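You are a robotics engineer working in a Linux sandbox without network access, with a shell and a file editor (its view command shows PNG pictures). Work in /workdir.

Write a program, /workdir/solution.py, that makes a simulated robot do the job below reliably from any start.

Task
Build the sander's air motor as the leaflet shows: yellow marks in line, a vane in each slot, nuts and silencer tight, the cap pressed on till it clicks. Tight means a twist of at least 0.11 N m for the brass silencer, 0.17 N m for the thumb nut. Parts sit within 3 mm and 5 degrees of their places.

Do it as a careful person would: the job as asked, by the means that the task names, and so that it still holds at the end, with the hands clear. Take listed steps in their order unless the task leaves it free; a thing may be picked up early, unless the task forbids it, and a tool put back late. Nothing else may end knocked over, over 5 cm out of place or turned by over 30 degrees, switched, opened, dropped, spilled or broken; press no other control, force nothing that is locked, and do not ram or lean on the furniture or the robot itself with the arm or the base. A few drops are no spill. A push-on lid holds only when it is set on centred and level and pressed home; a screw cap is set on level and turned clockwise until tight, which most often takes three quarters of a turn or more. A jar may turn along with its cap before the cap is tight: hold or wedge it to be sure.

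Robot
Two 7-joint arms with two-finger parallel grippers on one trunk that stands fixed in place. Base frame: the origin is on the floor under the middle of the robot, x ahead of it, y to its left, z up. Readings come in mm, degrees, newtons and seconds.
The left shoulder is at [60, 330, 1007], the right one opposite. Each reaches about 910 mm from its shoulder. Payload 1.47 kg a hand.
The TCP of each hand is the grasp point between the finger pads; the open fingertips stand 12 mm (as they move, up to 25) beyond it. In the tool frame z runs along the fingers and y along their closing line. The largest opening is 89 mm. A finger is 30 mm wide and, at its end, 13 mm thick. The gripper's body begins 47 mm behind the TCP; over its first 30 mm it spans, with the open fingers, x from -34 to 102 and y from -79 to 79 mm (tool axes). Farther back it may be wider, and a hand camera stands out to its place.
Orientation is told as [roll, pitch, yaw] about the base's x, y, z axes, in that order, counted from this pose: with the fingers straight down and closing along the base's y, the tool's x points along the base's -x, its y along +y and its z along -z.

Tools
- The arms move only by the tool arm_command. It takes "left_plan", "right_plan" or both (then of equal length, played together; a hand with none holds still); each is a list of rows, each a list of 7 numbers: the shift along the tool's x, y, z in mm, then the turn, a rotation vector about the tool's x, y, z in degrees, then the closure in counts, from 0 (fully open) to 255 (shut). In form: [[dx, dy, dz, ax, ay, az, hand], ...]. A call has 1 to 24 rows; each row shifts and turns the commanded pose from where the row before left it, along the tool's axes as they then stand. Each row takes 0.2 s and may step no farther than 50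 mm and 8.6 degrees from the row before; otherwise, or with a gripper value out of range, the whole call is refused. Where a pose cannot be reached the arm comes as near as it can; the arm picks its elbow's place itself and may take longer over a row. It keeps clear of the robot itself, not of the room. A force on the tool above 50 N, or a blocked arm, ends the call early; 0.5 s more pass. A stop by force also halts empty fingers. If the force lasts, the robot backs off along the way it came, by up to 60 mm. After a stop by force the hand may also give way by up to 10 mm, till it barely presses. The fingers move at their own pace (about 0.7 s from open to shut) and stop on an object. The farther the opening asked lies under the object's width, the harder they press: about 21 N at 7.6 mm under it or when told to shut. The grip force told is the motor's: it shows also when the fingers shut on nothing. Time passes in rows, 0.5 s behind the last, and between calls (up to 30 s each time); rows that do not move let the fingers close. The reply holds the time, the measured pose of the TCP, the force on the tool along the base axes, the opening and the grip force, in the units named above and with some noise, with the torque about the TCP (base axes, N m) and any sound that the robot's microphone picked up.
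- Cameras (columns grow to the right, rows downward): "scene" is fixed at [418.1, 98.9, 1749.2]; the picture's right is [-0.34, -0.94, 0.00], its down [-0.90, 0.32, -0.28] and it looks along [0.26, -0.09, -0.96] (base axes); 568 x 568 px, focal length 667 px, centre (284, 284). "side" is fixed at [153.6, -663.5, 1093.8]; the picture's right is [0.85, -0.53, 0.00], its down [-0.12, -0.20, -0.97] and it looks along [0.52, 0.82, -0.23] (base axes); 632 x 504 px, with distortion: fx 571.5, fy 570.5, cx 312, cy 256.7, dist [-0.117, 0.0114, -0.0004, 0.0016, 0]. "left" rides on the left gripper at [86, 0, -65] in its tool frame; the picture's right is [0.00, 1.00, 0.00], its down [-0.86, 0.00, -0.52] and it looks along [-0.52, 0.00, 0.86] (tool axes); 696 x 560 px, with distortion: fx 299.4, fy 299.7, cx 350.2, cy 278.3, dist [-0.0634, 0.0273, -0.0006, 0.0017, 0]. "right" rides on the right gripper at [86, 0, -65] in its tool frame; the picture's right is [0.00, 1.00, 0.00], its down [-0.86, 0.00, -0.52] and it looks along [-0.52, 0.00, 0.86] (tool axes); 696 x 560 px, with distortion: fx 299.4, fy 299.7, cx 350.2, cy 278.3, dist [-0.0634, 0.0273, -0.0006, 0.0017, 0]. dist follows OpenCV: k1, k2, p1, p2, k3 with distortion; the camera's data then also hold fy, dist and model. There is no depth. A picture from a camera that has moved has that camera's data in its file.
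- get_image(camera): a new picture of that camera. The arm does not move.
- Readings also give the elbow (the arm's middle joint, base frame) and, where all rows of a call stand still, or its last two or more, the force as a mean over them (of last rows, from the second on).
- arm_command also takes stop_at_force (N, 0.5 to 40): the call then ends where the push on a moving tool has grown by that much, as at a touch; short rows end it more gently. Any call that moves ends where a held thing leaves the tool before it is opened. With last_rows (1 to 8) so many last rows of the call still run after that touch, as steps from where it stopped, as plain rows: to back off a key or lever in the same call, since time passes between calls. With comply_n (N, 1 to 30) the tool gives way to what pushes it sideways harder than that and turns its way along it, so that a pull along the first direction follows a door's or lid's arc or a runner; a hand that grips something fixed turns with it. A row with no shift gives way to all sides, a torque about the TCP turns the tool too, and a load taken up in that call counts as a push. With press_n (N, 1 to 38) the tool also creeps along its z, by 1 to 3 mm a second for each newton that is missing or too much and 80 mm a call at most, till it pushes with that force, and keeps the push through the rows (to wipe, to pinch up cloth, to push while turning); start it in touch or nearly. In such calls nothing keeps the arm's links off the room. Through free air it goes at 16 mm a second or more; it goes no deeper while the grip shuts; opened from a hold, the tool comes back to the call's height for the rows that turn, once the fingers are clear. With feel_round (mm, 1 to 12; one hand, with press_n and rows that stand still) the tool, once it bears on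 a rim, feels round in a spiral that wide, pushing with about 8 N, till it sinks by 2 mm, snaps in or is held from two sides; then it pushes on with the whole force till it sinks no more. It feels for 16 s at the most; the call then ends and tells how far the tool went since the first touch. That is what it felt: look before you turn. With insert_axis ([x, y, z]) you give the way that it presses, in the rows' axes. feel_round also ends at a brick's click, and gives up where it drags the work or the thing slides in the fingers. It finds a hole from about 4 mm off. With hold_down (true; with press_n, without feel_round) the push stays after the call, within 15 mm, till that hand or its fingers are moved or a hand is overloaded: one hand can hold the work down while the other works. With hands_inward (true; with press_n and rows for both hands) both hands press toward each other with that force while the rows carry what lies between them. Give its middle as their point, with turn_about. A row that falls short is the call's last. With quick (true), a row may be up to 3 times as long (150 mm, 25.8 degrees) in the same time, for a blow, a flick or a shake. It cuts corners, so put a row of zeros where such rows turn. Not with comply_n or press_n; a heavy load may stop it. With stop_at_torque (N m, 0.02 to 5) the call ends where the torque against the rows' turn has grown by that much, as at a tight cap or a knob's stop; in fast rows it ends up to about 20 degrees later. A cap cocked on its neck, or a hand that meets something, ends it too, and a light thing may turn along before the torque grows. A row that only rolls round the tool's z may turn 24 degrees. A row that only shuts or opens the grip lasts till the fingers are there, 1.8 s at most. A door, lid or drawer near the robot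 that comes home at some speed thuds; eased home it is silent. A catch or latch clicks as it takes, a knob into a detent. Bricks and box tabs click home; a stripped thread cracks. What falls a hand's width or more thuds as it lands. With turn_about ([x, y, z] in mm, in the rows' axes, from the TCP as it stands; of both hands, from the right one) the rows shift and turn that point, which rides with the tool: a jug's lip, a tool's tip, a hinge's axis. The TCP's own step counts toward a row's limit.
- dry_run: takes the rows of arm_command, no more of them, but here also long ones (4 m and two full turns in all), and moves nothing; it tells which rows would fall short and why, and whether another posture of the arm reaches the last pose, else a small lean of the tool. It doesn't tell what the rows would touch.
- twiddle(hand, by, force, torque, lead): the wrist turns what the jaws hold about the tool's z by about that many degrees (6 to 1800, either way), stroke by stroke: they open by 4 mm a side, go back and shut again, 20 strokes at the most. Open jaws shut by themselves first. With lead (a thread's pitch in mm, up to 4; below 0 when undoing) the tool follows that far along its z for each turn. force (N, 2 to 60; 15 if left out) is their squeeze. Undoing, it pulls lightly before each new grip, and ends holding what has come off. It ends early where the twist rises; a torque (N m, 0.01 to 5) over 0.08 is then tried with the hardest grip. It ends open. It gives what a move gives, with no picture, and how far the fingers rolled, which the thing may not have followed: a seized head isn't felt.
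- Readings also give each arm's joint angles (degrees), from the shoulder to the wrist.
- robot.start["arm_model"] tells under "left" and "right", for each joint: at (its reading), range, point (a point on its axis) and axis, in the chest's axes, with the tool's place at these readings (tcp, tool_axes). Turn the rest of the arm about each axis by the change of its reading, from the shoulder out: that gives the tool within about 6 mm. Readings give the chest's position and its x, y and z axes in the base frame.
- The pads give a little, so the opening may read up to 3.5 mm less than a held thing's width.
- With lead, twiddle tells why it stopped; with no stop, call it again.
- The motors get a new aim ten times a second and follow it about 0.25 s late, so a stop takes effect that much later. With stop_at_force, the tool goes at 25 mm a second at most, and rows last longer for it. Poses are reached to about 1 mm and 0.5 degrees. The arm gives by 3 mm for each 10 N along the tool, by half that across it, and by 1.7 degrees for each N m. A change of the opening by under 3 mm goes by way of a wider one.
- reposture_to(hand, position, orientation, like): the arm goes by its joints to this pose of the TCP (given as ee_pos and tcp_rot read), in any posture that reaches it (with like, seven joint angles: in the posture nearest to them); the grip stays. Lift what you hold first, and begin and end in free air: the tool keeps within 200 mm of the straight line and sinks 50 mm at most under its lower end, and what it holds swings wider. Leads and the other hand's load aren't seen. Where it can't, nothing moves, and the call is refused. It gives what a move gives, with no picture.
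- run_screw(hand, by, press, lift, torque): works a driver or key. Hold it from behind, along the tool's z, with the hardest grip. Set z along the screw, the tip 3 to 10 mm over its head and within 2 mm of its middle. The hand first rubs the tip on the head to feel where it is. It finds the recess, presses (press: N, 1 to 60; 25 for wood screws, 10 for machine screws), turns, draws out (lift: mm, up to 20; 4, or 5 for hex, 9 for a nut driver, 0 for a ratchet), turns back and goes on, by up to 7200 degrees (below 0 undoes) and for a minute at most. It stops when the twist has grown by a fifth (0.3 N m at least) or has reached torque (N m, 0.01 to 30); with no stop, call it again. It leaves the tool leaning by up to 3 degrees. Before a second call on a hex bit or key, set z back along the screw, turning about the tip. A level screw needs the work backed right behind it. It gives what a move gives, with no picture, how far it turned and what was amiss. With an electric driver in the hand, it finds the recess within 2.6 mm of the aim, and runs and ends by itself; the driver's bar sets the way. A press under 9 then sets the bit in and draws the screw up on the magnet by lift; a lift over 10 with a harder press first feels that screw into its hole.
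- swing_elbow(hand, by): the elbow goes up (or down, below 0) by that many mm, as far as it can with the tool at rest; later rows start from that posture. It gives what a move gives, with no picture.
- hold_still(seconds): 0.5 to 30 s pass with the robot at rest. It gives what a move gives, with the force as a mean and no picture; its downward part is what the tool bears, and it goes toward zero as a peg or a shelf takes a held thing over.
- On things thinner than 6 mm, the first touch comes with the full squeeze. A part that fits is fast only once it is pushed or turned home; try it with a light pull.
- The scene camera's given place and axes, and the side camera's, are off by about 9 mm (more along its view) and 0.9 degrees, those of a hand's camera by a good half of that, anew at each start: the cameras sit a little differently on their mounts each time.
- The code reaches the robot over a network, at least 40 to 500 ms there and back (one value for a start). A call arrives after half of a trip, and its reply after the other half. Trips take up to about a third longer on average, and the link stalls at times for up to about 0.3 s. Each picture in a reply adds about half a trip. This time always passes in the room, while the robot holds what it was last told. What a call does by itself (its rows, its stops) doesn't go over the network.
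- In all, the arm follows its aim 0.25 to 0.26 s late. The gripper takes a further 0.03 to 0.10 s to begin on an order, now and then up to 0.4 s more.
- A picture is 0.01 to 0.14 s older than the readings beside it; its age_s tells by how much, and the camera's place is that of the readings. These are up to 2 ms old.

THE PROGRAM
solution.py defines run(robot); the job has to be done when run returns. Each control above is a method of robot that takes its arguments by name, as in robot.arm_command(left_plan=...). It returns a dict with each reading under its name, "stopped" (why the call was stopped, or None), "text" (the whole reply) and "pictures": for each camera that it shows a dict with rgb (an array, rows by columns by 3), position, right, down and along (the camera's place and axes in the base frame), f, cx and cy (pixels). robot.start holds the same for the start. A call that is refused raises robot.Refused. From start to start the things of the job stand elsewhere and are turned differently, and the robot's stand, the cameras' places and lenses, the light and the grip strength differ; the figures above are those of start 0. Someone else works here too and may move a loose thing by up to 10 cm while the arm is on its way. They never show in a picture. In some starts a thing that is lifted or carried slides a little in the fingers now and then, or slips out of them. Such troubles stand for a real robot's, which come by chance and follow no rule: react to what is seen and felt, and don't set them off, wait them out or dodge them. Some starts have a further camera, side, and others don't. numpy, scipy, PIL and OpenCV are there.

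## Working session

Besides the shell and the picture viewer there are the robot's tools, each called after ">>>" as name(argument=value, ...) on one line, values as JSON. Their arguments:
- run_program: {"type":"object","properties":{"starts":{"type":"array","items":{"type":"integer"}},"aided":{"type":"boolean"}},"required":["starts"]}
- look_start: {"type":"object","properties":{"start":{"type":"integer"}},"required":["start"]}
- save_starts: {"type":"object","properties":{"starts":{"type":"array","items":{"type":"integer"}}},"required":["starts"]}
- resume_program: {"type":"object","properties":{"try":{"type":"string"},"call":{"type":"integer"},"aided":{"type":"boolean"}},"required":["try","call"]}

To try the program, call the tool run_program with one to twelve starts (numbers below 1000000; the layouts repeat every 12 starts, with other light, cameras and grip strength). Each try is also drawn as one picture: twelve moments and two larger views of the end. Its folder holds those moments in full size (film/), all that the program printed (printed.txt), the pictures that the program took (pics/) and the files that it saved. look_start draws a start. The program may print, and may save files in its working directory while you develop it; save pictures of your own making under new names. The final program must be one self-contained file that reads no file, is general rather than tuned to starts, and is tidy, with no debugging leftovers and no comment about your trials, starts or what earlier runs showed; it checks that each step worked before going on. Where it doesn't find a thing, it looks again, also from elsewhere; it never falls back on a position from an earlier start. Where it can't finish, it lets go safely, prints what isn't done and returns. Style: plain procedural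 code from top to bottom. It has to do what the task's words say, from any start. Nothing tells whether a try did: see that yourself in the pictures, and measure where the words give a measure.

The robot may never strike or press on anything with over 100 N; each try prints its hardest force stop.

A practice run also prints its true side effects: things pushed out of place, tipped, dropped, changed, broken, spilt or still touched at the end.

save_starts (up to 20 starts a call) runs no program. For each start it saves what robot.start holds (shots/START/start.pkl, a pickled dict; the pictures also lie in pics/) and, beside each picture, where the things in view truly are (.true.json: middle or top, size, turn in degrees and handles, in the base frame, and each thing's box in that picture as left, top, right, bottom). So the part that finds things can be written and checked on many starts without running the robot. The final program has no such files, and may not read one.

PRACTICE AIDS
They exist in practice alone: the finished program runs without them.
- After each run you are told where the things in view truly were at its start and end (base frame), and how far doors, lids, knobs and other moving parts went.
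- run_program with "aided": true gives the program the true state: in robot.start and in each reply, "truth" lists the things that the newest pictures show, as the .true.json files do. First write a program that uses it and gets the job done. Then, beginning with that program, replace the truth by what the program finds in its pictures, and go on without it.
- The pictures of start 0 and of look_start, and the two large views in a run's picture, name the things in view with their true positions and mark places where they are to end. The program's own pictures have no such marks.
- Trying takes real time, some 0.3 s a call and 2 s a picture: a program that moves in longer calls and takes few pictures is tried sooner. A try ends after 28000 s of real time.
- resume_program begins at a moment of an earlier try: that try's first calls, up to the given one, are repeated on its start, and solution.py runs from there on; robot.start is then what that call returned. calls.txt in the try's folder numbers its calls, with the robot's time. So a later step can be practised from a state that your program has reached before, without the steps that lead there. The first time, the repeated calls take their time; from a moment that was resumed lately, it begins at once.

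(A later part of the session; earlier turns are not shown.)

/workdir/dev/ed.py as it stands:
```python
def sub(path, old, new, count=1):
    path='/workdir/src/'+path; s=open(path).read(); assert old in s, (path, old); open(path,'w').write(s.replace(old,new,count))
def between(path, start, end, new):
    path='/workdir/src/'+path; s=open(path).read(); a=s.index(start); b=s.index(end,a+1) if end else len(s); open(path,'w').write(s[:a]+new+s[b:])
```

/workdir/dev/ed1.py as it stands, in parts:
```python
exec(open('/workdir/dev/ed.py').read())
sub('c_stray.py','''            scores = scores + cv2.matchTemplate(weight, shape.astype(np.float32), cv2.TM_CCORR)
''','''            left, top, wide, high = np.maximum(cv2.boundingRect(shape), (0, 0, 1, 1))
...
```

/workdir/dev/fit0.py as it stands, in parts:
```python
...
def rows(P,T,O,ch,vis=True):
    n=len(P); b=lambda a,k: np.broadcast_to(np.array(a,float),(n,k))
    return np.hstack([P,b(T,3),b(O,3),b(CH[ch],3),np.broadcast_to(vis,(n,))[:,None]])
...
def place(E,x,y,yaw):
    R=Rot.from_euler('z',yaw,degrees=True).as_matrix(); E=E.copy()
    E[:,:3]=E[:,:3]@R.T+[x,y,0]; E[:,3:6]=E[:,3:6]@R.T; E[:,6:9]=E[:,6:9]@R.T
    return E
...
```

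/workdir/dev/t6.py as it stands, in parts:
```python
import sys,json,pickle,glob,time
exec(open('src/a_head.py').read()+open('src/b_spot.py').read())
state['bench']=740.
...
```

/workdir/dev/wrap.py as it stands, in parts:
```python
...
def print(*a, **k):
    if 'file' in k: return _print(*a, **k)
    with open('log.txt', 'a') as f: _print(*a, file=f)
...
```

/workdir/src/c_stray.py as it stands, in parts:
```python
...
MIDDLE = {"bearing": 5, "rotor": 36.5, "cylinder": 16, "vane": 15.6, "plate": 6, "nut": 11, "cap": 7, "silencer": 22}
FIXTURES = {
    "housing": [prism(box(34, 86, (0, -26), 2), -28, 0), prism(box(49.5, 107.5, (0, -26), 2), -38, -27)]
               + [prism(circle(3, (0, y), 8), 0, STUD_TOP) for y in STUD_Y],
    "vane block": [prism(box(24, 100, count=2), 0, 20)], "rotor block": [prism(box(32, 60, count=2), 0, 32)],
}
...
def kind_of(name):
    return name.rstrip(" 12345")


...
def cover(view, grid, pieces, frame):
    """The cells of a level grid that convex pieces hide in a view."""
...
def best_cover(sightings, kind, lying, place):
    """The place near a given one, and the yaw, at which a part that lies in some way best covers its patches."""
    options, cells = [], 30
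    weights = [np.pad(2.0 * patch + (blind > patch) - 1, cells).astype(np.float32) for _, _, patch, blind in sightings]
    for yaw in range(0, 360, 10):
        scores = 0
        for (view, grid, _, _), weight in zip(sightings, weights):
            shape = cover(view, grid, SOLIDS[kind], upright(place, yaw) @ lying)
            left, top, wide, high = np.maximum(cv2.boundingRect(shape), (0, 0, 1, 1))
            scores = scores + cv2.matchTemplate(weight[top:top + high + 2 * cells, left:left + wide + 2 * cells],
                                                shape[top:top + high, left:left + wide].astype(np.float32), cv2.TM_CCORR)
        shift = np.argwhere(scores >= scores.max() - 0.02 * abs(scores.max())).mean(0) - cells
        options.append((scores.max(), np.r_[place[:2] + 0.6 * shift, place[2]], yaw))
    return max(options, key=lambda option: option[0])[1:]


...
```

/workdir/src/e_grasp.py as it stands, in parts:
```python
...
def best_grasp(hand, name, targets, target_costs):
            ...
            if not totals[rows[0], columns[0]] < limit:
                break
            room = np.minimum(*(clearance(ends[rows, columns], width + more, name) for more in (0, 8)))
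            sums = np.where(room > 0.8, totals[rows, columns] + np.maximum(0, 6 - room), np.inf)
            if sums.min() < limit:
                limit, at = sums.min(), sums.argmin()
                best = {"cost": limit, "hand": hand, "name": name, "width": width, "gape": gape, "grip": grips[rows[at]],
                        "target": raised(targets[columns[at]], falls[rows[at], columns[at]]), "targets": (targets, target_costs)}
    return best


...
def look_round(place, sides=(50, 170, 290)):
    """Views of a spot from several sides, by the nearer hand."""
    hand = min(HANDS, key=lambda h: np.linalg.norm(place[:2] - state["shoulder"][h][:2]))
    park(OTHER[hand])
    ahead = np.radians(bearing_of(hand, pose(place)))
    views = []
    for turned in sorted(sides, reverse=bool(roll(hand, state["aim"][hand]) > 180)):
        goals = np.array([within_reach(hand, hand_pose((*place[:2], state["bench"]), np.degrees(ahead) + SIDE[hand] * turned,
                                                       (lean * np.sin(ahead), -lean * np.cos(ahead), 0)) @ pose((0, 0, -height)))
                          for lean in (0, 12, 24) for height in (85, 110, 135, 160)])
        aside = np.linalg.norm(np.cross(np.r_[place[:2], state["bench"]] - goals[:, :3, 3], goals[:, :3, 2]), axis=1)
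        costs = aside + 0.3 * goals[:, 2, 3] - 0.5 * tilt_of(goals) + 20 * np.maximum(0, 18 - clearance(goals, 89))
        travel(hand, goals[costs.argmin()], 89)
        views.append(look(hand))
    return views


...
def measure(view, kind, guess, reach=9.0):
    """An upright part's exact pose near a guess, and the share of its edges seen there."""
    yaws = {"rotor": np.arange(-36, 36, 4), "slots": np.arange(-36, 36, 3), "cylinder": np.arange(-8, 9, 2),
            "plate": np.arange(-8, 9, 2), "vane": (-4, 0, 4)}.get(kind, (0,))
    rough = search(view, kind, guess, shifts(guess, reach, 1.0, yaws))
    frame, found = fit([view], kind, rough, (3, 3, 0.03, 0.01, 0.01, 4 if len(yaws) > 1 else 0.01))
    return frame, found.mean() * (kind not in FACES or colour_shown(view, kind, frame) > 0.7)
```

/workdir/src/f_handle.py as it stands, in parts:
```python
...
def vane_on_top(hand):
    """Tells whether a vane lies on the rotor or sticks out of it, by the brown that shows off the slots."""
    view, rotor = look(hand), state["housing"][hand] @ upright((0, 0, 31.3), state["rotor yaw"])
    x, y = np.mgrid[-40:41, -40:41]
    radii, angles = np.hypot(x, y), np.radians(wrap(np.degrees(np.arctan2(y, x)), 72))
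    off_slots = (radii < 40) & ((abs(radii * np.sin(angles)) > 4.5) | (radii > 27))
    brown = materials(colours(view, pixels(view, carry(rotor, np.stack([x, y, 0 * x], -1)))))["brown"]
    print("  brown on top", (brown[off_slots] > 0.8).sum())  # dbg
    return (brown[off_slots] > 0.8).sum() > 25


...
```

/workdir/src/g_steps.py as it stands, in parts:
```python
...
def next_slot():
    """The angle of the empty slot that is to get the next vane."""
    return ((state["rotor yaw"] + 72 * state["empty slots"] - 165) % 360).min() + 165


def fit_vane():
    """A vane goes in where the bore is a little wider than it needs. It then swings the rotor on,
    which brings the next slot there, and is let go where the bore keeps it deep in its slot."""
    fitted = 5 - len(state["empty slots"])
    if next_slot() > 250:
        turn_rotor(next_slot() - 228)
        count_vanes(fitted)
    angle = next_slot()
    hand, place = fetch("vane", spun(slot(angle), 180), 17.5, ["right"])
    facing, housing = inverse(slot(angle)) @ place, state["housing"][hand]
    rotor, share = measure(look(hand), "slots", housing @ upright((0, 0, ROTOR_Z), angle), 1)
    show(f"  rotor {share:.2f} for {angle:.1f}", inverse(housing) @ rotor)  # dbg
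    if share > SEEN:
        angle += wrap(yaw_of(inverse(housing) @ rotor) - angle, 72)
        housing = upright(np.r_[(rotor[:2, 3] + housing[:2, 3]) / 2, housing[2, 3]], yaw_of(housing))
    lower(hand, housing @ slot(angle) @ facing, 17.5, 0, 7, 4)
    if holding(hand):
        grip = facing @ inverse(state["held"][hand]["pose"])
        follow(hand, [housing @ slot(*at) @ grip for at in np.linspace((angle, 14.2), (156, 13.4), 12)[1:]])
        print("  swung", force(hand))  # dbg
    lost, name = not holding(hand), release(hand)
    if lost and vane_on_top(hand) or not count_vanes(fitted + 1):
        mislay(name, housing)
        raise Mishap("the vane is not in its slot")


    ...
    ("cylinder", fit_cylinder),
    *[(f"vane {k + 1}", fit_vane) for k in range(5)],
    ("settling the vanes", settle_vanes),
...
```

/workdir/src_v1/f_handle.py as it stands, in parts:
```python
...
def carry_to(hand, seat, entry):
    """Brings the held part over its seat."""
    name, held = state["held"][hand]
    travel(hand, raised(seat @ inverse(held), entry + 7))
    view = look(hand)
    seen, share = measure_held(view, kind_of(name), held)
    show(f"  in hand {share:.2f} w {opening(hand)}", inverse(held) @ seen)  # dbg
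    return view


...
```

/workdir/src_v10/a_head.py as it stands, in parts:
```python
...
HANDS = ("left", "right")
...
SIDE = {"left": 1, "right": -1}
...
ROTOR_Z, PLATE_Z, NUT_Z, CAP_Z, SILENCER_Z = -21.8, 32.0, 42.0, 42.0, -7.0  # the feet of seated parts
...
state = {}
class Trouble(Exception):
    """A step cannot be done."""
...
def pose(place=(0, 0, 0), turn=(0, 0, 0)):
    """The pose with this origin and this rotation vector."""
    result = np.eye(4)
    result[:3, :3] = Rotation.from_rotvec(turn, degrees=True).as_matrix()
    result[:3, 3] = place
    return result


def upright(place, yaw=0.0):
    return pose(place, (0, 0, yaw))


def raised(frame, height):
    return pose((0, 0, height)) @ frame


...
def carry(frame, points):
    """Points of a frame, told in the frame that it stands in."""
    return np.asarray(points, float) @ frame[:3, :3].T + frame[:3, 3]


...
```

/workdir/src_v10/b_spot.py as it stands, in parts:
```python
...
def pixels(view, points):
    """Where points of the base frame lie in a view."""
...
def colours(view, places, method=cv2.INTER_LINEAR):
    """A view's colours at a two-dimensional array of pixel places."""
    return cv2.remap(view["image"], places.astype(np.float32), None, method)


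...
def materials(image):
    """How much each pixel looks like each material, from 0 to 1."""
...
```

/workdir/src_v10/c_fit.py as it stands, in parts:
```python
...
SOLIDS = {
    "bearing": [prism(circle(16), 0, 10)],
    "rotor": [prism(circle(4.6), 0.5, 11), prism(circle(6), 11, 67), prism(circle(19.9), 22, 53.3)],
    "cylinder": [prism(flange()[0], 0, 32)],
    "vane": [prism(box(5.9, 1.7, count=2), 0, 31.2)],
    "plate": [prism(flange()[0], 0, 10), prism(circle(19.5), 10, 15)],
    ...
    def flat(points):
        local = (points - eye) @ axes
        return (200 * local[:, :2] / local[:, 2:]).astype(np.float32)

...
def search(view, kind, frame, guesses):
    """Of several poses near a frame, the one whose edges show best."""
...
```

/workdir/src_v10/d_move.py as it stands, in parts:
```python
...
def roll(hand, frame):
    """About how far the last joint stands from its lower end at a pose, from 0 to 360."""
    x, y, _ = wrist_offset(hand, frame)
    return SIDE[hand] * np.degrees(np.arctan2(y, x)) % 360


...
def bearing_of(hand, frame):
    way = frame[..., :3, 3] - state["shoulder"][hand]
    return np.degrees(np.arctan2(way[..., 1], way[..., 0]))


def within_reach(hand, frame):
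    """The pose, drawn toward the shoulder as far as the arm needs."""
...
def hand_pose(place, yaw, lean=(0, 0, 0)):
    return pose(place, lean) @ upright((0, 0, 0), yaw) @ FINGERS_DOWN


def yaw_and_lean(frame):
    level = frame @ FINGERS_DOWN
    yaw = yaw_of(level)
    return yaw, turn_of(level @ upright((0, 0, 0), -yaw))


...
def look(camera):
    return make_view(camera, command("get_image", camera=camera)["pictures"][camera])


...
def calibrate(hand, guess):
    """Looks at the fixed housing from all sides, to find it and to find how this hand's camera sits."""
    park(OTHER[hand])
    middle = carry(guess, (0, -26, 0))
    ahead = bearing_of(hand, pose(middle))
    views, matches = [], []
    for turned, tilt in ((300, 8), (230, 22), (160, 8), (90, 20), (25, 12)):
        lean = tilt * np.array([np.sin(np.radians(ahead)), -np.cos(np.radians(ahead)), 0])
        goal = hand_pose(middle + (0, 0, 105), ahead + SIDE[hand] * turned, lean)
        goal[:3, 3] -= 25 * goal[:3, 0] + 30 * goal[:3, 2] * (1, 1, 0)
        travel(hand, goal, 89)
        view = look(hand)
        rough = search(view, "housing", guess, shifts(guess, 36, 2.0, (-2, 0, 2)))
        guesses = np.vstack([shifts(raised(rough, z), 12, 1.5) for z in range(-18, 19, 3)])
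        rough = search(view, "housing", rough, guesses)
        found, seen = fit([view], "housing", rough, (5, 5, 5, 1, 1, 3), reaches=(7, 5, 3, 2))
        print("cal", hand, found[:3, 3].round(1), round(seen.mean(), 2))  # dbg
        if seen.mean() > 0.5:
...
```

```bash
cd /workdir; export OMP_NUM_THREADS=1; python3 - <<'E'
exec(open('/workdir/dev/ed.py').read())
between('f_handle.py','    view, rotor = look(hand), state["housing"][hand] @ upright((0, 0, 31.3)','    x, y = np.mgrid','''    view = look(hand)
    rotor, _ = measure(view, "slots", state["housing"][hand] @ pose((0, 0, ROTOR_Z)), 1)
''')
sub('f_handle.py','np.stack([x, y, 0 * x], -1)))))["brown"]','np.stack([x, y, 0 * x + 31.3 - ROTOR_Z], -1)))))["brown"]')
sub('f_handle.py','''    brown = materials(colours(view, pixels(view, carry(rotor, np.stack([x, y, 0 * x + 31.3 - ROTOR_Z], -1)))))["brown"]
''','''    top = carry(rotor, np.stack([x, y, np.full(x.shape, 31.3 - ROTOR_Z)], -1))
    brown = materials(colours(view, pixels(view, top)))["brown"]
''')
sub('g_steps.py','def fit_vane():','def fit_vane(fitted):')
sub('g_steps.py','''    fitted = 5 - len(state["empty slots"])
    if next_slot() > 250:''','''    if next_slot() > 250:''')
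sub('g_steps.py','(f"vane {k + 1}", fit_vane) for','(f"vane {k + 1}", fit_vane, k) for')
sub('g_steps.py','''    return ((state["rotor yaw"] + 72 * state["empty slots"] - 165) % 360).min() + 165''','''    if not len(state["empty slots"]):
        raise Trouble("no empty slot is to be seen")
    return ((state["rotor yaw"] + 72 * state["empty slots"] - 165) % 360).min() + 165''')
E
cat > dev/final.py <<'E'
import glob,re,ast,sys
parts=[open(f).read() for f in sorted(glob.glob('/workdir/src/[a-y]_*.py'))]
text='\n\n\n'.join(p.strip('\n') for p in parts)+'\n'
text=''.join(l for l in text.splitlines(True) if not l.rstrip().endswith('# dbg'))
open('/workdir/final.py','w').write(text)
tree=ast.parse(text)
# module-level names never used
defs={n.name for n in tree.body if isinstance(n,(ast.FunctionDef,ast.ClassDef))}|{t.id for n in tree.body if isinstance(n,ast.Assign) for tt in n.targets for t in ast.walk(tt) if isinstance(t,ast.Name) and isinstance(t.ctx,ast.Store)}
used={n.id for n in ast.walk(tree) if isinstance(n,ast.Name) and isinstance(n.ctx,ast.Load)}
print('unused module names',defs-used)
import builtins
for f in [n for n in tree.body if isinstance(n,ast.FunctionDef)]:
    st={n.id for n in ast.walk(f) if isinstance(n,ast.Name) and isinstance(n.ctx,ast.Store)}|{a.arg for n in ast.walk(f) if isinstance(n,ast.arguments) for a in n.args+[x for x in (n.vararg,n.kwarg) if x]}|{n.name for n in ast.walk(f) if isinstance(n,(ast.FunctionDef,ast.ExceptHandler)) and n is not f and n.name}
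    ld={n.id for n in ast.walk(f) if isinstance(n,ast.Name) and isinstance(n.ctx,ast.Load)}
    if st-ld-{'_'}: print(f.name,'unused',st-ld-{'_'})
    und=ld-st-defs-set(dir(builtins))-{'np','cv2','Rotation','contextlib'}
    if und: print(f.name,'undefined',und)
    sh=(st&defs)
    if sh and len(sys.argv)>1: print(f.name,'shadows',sh)
L=text.splitlines()
print(len(L),'lines; >120:',[(i+1,len(l)) for i,l in enumerate(L) if len(l)>120])
print('prints',[l.strip()[:60] for l in L if 'print(' in l])
print('triple blank',[i for i in range(len(L)-2) if not (L[i] or L[i+1] or L[i+2])])
E
python3 dev/final.py s
```

```text
unused module names {'run'}
spot shadows {'rim', 'patches'}
outline shadows {'slot'}
fingertip shadows {'opening'}
match_edges shadows {'line'}
shifts shadows {'spun'}
follow shadows {'miss'}
arrived shadows {'miss'}
2052 lines; >120: [(382, 124), (649, 126), (684, 121), (950, 129), (1002, 125), (1188, 129), (1229, 121), (1230, 129), (1276, 136), (1382, 125), (1383, 129), (1625, 127)]
prints ['print(f"{title}: {mishap}; trying again")', 'print(f"Stopped: {trouble}. Not done: {\', \'.join(title for t', 'print("The air motor is built.")', 'print(f"The hands are not clear: {trouble}.")']
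triple blank []
```

```bash
cd /workdir; export OMP_NUM_THREADS=1; python3 - <<'E'
import re
exec(open('/workdir/dev/ed.py').read())
def infunc(path,func,old,new):
    p='/workdir/src/'+path; s=open(p).read(); a=s.index('def '+func+'('); m=re.search(r'\n\n\n',s[a:]); b=a+m.start() if m else len(s)
    body=re.sub(r'(?<![\w"])'+old+r'(?![\w"])',new,s[a:b]); assert body!=s[a:b]; open(p,'w').write(s[:a]+body+s[b:])
infunc('b_spot.py','spot','rim','margin'); infunc('b_spot.py','spot','patches','marks')
infunc('c_fit.py','outline','slot','groove'); infunc('c_fit.py','fingertip','opening','width')
infunc('c_fit.py','match_edges','line','across'); infunc('c_fit.py','shifts','spun','turned')
infunc('d_move.py','follow','miss','error'); infunc('d_move.py','arrived','miss','error')
E
python3 dev/final.py s; awk 'length>120{print FILENAME":"FNR": "$0}' final.py
```

```text
unused module names {'run'}
2052 lines; >120: [(382, 124), (649, 126), (684, 121), (950, 129), (1002, 125), (1188, 129), (1229, 121), (1230, 129), (1276, 136), (1382, 125), (1383, 129), (1625, 127)]
prints ['print(f"{title}: {mishap}; trying again")', 'print(f"Stopped: {trouble}. Not done: {\', \'.join(title for t', 'print("The air motor is built.")', 'print(f"The hands are not clear: {trouble}.")']
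triple blank []
final.py:382:         shown = [all(cv2.pointPolygonTest(flat(other), point.tolist(), True) < -0.5 for other in hulls if other is not hull)
final.py:649:     areas = {name: cover(view, grid, {**SOLIDS, **FIXTURES}[kind_of(name)], frame) for name, frame in state["things"].items()}
final.py:684:                                                 shape[top:top + high, left:left + wide].astype(np.float32), cv2.TM_CCORR)
final.py:950:         command("reposture_to", hand=hand, position=home[:3, 3].tolist(), orientation=[0, 0, 180], like=[0, 0, 0, 116, 0, 64, 0])
final.py:1002:                  taken=set(), missed=set(), strayed={}, barred={hand: [] for hand in HANDS}, closure=dict.fromkeys(HANDS, 0))
final.py:1188:             + 0.3 * lean + 0.02 * np.maximum(0, lean - 40) ** 2 + 4 * np.maximum(0, -SIDE[hand] * bearing_of(hand, frames) - 38))
final.py:1229:                 best = {"cost": limit, "hand": hand, "name": name, "width": width, "gape": gape, "grip": grips[rows[at]],
final.py:1230:                         "target": raised(targets[columns[at]], falls[rows[at], columns[at]]), "targets": (targets, target_costs)}
final.py:1276:     frames = np.array([hand_pose((0, 0, 0), yaw) @ pose(turn=(0, tilt, 0)) for yaw in range(0, 360, 15) for tilt in range(-50, 55, 25)])
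final.py:1382:         goals = np.array([within_reach(hand, hand_pose((*place[:2], state["bench"]), np.degrees(ahead) + SIDE[hand] * turned,
final.py:1383:                                                        (lean * np.sin(ahead), -lean * np.cos(ahead), 0)) @ pose((0, 0, -height)))
final.py:1625: NUDGES = [(0, 0), (0, 0), (0, 0.7), (0, -0.7), (0.8, 0), (-0.8, 0), (0, 0), (0.7, 1.2), (-0.7, -1.2), (-0.7, 1.2), (0.7, -1.2)]
```

```bash
cd /workdir; export OMP_NUM_THREADS=1; python3 - <<'E'
exec(open('/workdir/dev/ed.py').read())
sub('c_fit.py','''        shown = [all(cv2.pointPolygonTest(flat(other), point.tolist(), True) < -0.5 for other in hulls if other is not hull)
                 for point in flat(places)]
''','''        others = [flat(other) for other in hulls if other is not hull]
        shown = [all(cv2.pointPolygonTest(other, point, True) < -0.5 for other in others)
                 for point in flat(places).tolist()]
''')
sub('c_stray.py','''    areas = {name: cover(view, grid, {**SOLIDS, **FIXTURES}[kind_of(name)], frame) for name, frame in state["things"].items()}''','''    areas = {name: cover(view, grid, BODIES[kind_of(name)], frame) for name, frame in state["things"].items()}''')
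sub('c_stray.py','{**SOLIDS, **FIXTURES}[kind_of(name)]','BODIES[kind_of(name)]')
sub('c_stray.py','FIXTURES = {\n','BODIES = {\n    **SOLIDS,\n')
sub('c_stray.py','''            scores = scores + cv2.matchTemplate(weight[top:top + high + 2 * cells, left:left + wide + 2 * cells],
                                                shape[top:top + high, left:left + wide].astype(np.float32), cv2.TM_CCORR)
''','''            shape = shape[top:top + high, left:left + wide].astype(np.float32)
            window = weight[top:top + high + 2 * cells, left:left + wide + 2 * cells]
            scores = scores + cv2.matchTemplate(window, shape, cv2.TM_CCORR)
''')
sub('d_move.py','''orientation=[0, 0, 180], like=[0, 0, 0, 116, 0, 64, 0])''','''orientation=[0, 0, 180],
                like=[0, 0, 0, 116, 0, 64, 0])''')
sub('d_move.py','''strayed={}, barred={hand: [] for hand in HANDS}, closure=dict.fromkeys(HANDS, 0))
''','''strayed={}, barred={hand: [] for hand in HANDS})
    state["closure"] = dict.fromkeys(HANDS, 0)
''')
sub('e_grasp.py','''            + 0.3 * lean + 0.02 * np.maximum(0, lean - 40) ** 2 + 4 * np.maximum(0, -SIDE[hand] * bearing_of(hand, frames) - 38))
''','''            + 0.3 * lean + 0.02 * np.maximum(0, lean - 40) ** 2
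            + 4 * np.maximum(0, -SIDE[hand] * bearing_of(hand, frames) - 38))
''')
between('e_grasp.py','                best = {"cost": limit','    return best\n','''                row, column = rows[at], columns[at]
                best = {"cost": limit, "hand": hand, "name": name, "width": width, "gape": gape, "grip": grips[row],
                        "target": raised(targets[column], falls[row, column]), "targets": (targets, target_costs)}
''')
sub('e_grasp.py','''@ pose(turn=(0, tilt, 0)) for yaw in range(0, 360, 15) for tilt in range(-50, 55, 25)])''','''@ pose(turn=(0, tilt, 0))
                       for yaw in range(0, 360, 15) for tilt in range(-50, 55, 25)])''')
between('e_grasp.py','    ahead = np.radians(bearing_of(hand, pose(place)))\n    views = []','        costs = aside + 0.3','''    ahead, target = bearing_of(hand, pose(place)), np.r_[place[:2], state["bench"]]
    views = []
    for turned in sorted(sides, reverse=bool(roll(hand, state["aim"][hand]) > 180)):
        leaning = [hand_pose(target, ahead + SIDE[hand] * turned, outward(ahead, lean)) for lean in (0, 12, 24)]
        goals = np.array([within_reach(hand, frame @ pose((0, 0, -height)))
                          for frame in leaning for height in (85, 110, 135, 160)])
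        aside = np.linalg.norm(np.cross(target - goals[:, :3, 3], goals[:, :3, 2]), axis=1)
''')
sub('d_move.py','''        lean = tilt * np.array([np.sin(np.radians(ahead)), -np.cos(np.radians(ahead)), 0])
        goal = hand_pose(middle + (0, 0, 105), ahead + SIDE[hand] * turned, lean)
''','''        goal = hand_pose(middle + (0, 0, 105), ahead + SIDE[hand] * turned, outward(ahead, tilt))
''')
sub('d_move.py','''def yaw_and_lean(frame):''','''def outward(ahead, angle):
    """The lean that points the fingers by an angle toward a direction on the bench."""
    return angle * np.array([np.sin(np.radians(ahead)), -np.cos(np.radians(ahead)), 0])


def yaw_and_lean(frame):''')
sub('f_handle.py','(-0.8, 0), (0, 0), (0.7, 1.2), (-0.7','(-0.8, 0), (0, 0),\n          (0.7, 1.2), (-0.7')
E
python3 dev/final.py s; grep -n FIXTURES final.py; diff <(sed -n '/^def look_round/,/^def examine/p' src_v10/e_grasp.py) <(sed -n '/^def look_round/,/^def examine/p' src/e_grasp.py); sed -n '/^def spot(/,/^def spot_leaflet/p' final.py | grep -n "margin\|marks"; sed -n '/^def match_edges/,/^def misfit/p' final.py | grep -n across; python3 dev/t12.py | head -4
```

```text
unused module names {'run'}
2065 lines; >120: []
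prints ['print(f"{title}: {mishap}; trying again")', 'print(f"Stopped: {trouble}. Not done: {\', \'.join(title for t', 'print("The air motor is built.")', 'print(f"The hands are not clear: {trouble}.")']
triple blank []
5c5
<     ahead = np.radians(bearing_of(hand, pose(place)))
---
>     ahead, target = bearing_of(hand, pose(place)), np.r_[place[:2], state["bench"]]
8,11c8,11
<         goals = np.array([within_reach(hand, hand_pose((*place[:2], state["bench"]), np.degrees(ahead) + SIDE[hand] * turned,
<                                                        (lean * np.sin(ahead), -lean * np.cos(ahead), 0)) @ pose((0, 0, -height)))
<                           for lean in (0, 12, 24) for height in (85, 110, 135, 160)])
<         aside = np.linalg.norm(np.cross(np.r_[place[:2], state["bench"]] - goals[:, :3, 3], goals[:, :3, 2]), axis=1)
---
>         leaning = [hand_pose(target, ahead + SIDE[hand] * turned, outward(ahead, lean)) for lean in (0, 12, 24)]
>         goals = np.array([within_reach(hand, frame @ pose((0, 0, -height)))
>                           for frame in leaning for height in (85, 110, 135, 160)])
>         aside = np.linalg.norm(np.cross(target - goals[:, :3, 3], goals[:, :3, 2]), axis=1)
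3:    height, period, marks = pattern(kind)
4:    step, margin = 1.5, 90
8:    xs, ys = (np.arange(a - margin * step, b + margin * step, step) for a, b in zip(low, high))
11:    layers = [1 - maps[name[4:]] if name.startswith("not ") else maps[name] for name, _ in marks]
18:            for layer, (_, points) in zip(layers, marks):
26:    rows, columns = (a.ravel() for a in np.mgrid[margin:len(xs) - margin:stride, margin:len(ys) - margin:stride])
36:        near_rows = np.clip(near_rows + rows[at], margin, len(xs) - margin - 1)
37:        near_columns = np.clip(near_columns + columns[at], margin, len(ys) - margin - 1)
2:    """For each visible edge sample, the best edge within reach pixels across it."""
7:    across = places[:, None] + offsets[:, None] * normals[:, None]
9:    profile = sum(colours(view, across + s * sideways, cv2.INTER_CUBIC) for s in (-1, 0, 1)) / 3
035_start7 (104, 106, 108) (array([665.69,  54.52, 828.84]), 17) ([667.0, 52.0, 821.0], 19)     vane (20, 0, 0) 0.75 score 10 iou 0.43 share 0.59 of 174 tilt 17 low 813.1 3.5
{'cost': np.float64(20.55672761282555), 'hand': 'left', 'name': 'vane 5', 'width': 11.8} 8.537736462515939e-07 [500.     5.   739.85]
35_start10 (340, 343, 345) (array([684.45,  46.25, 838.27]), 18) ([684.0, 46.0, 839.0], 18)     cap (0, 20, 0) 0.75 score 68 iou 0.92 share 0.95 of 180 tilt 18 low 825.3 5.1
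    {'cost': np.float64(21.659631936273367), 'hand': 'left', 'name': 'cap', 'width': 44.8} [680.21  60.17 820.9 ]
```

```bash
cd /workdir; cp final.py solution.py; cp final.py final_a.py; cp -r src src_v11
```

```text
(no output)
```

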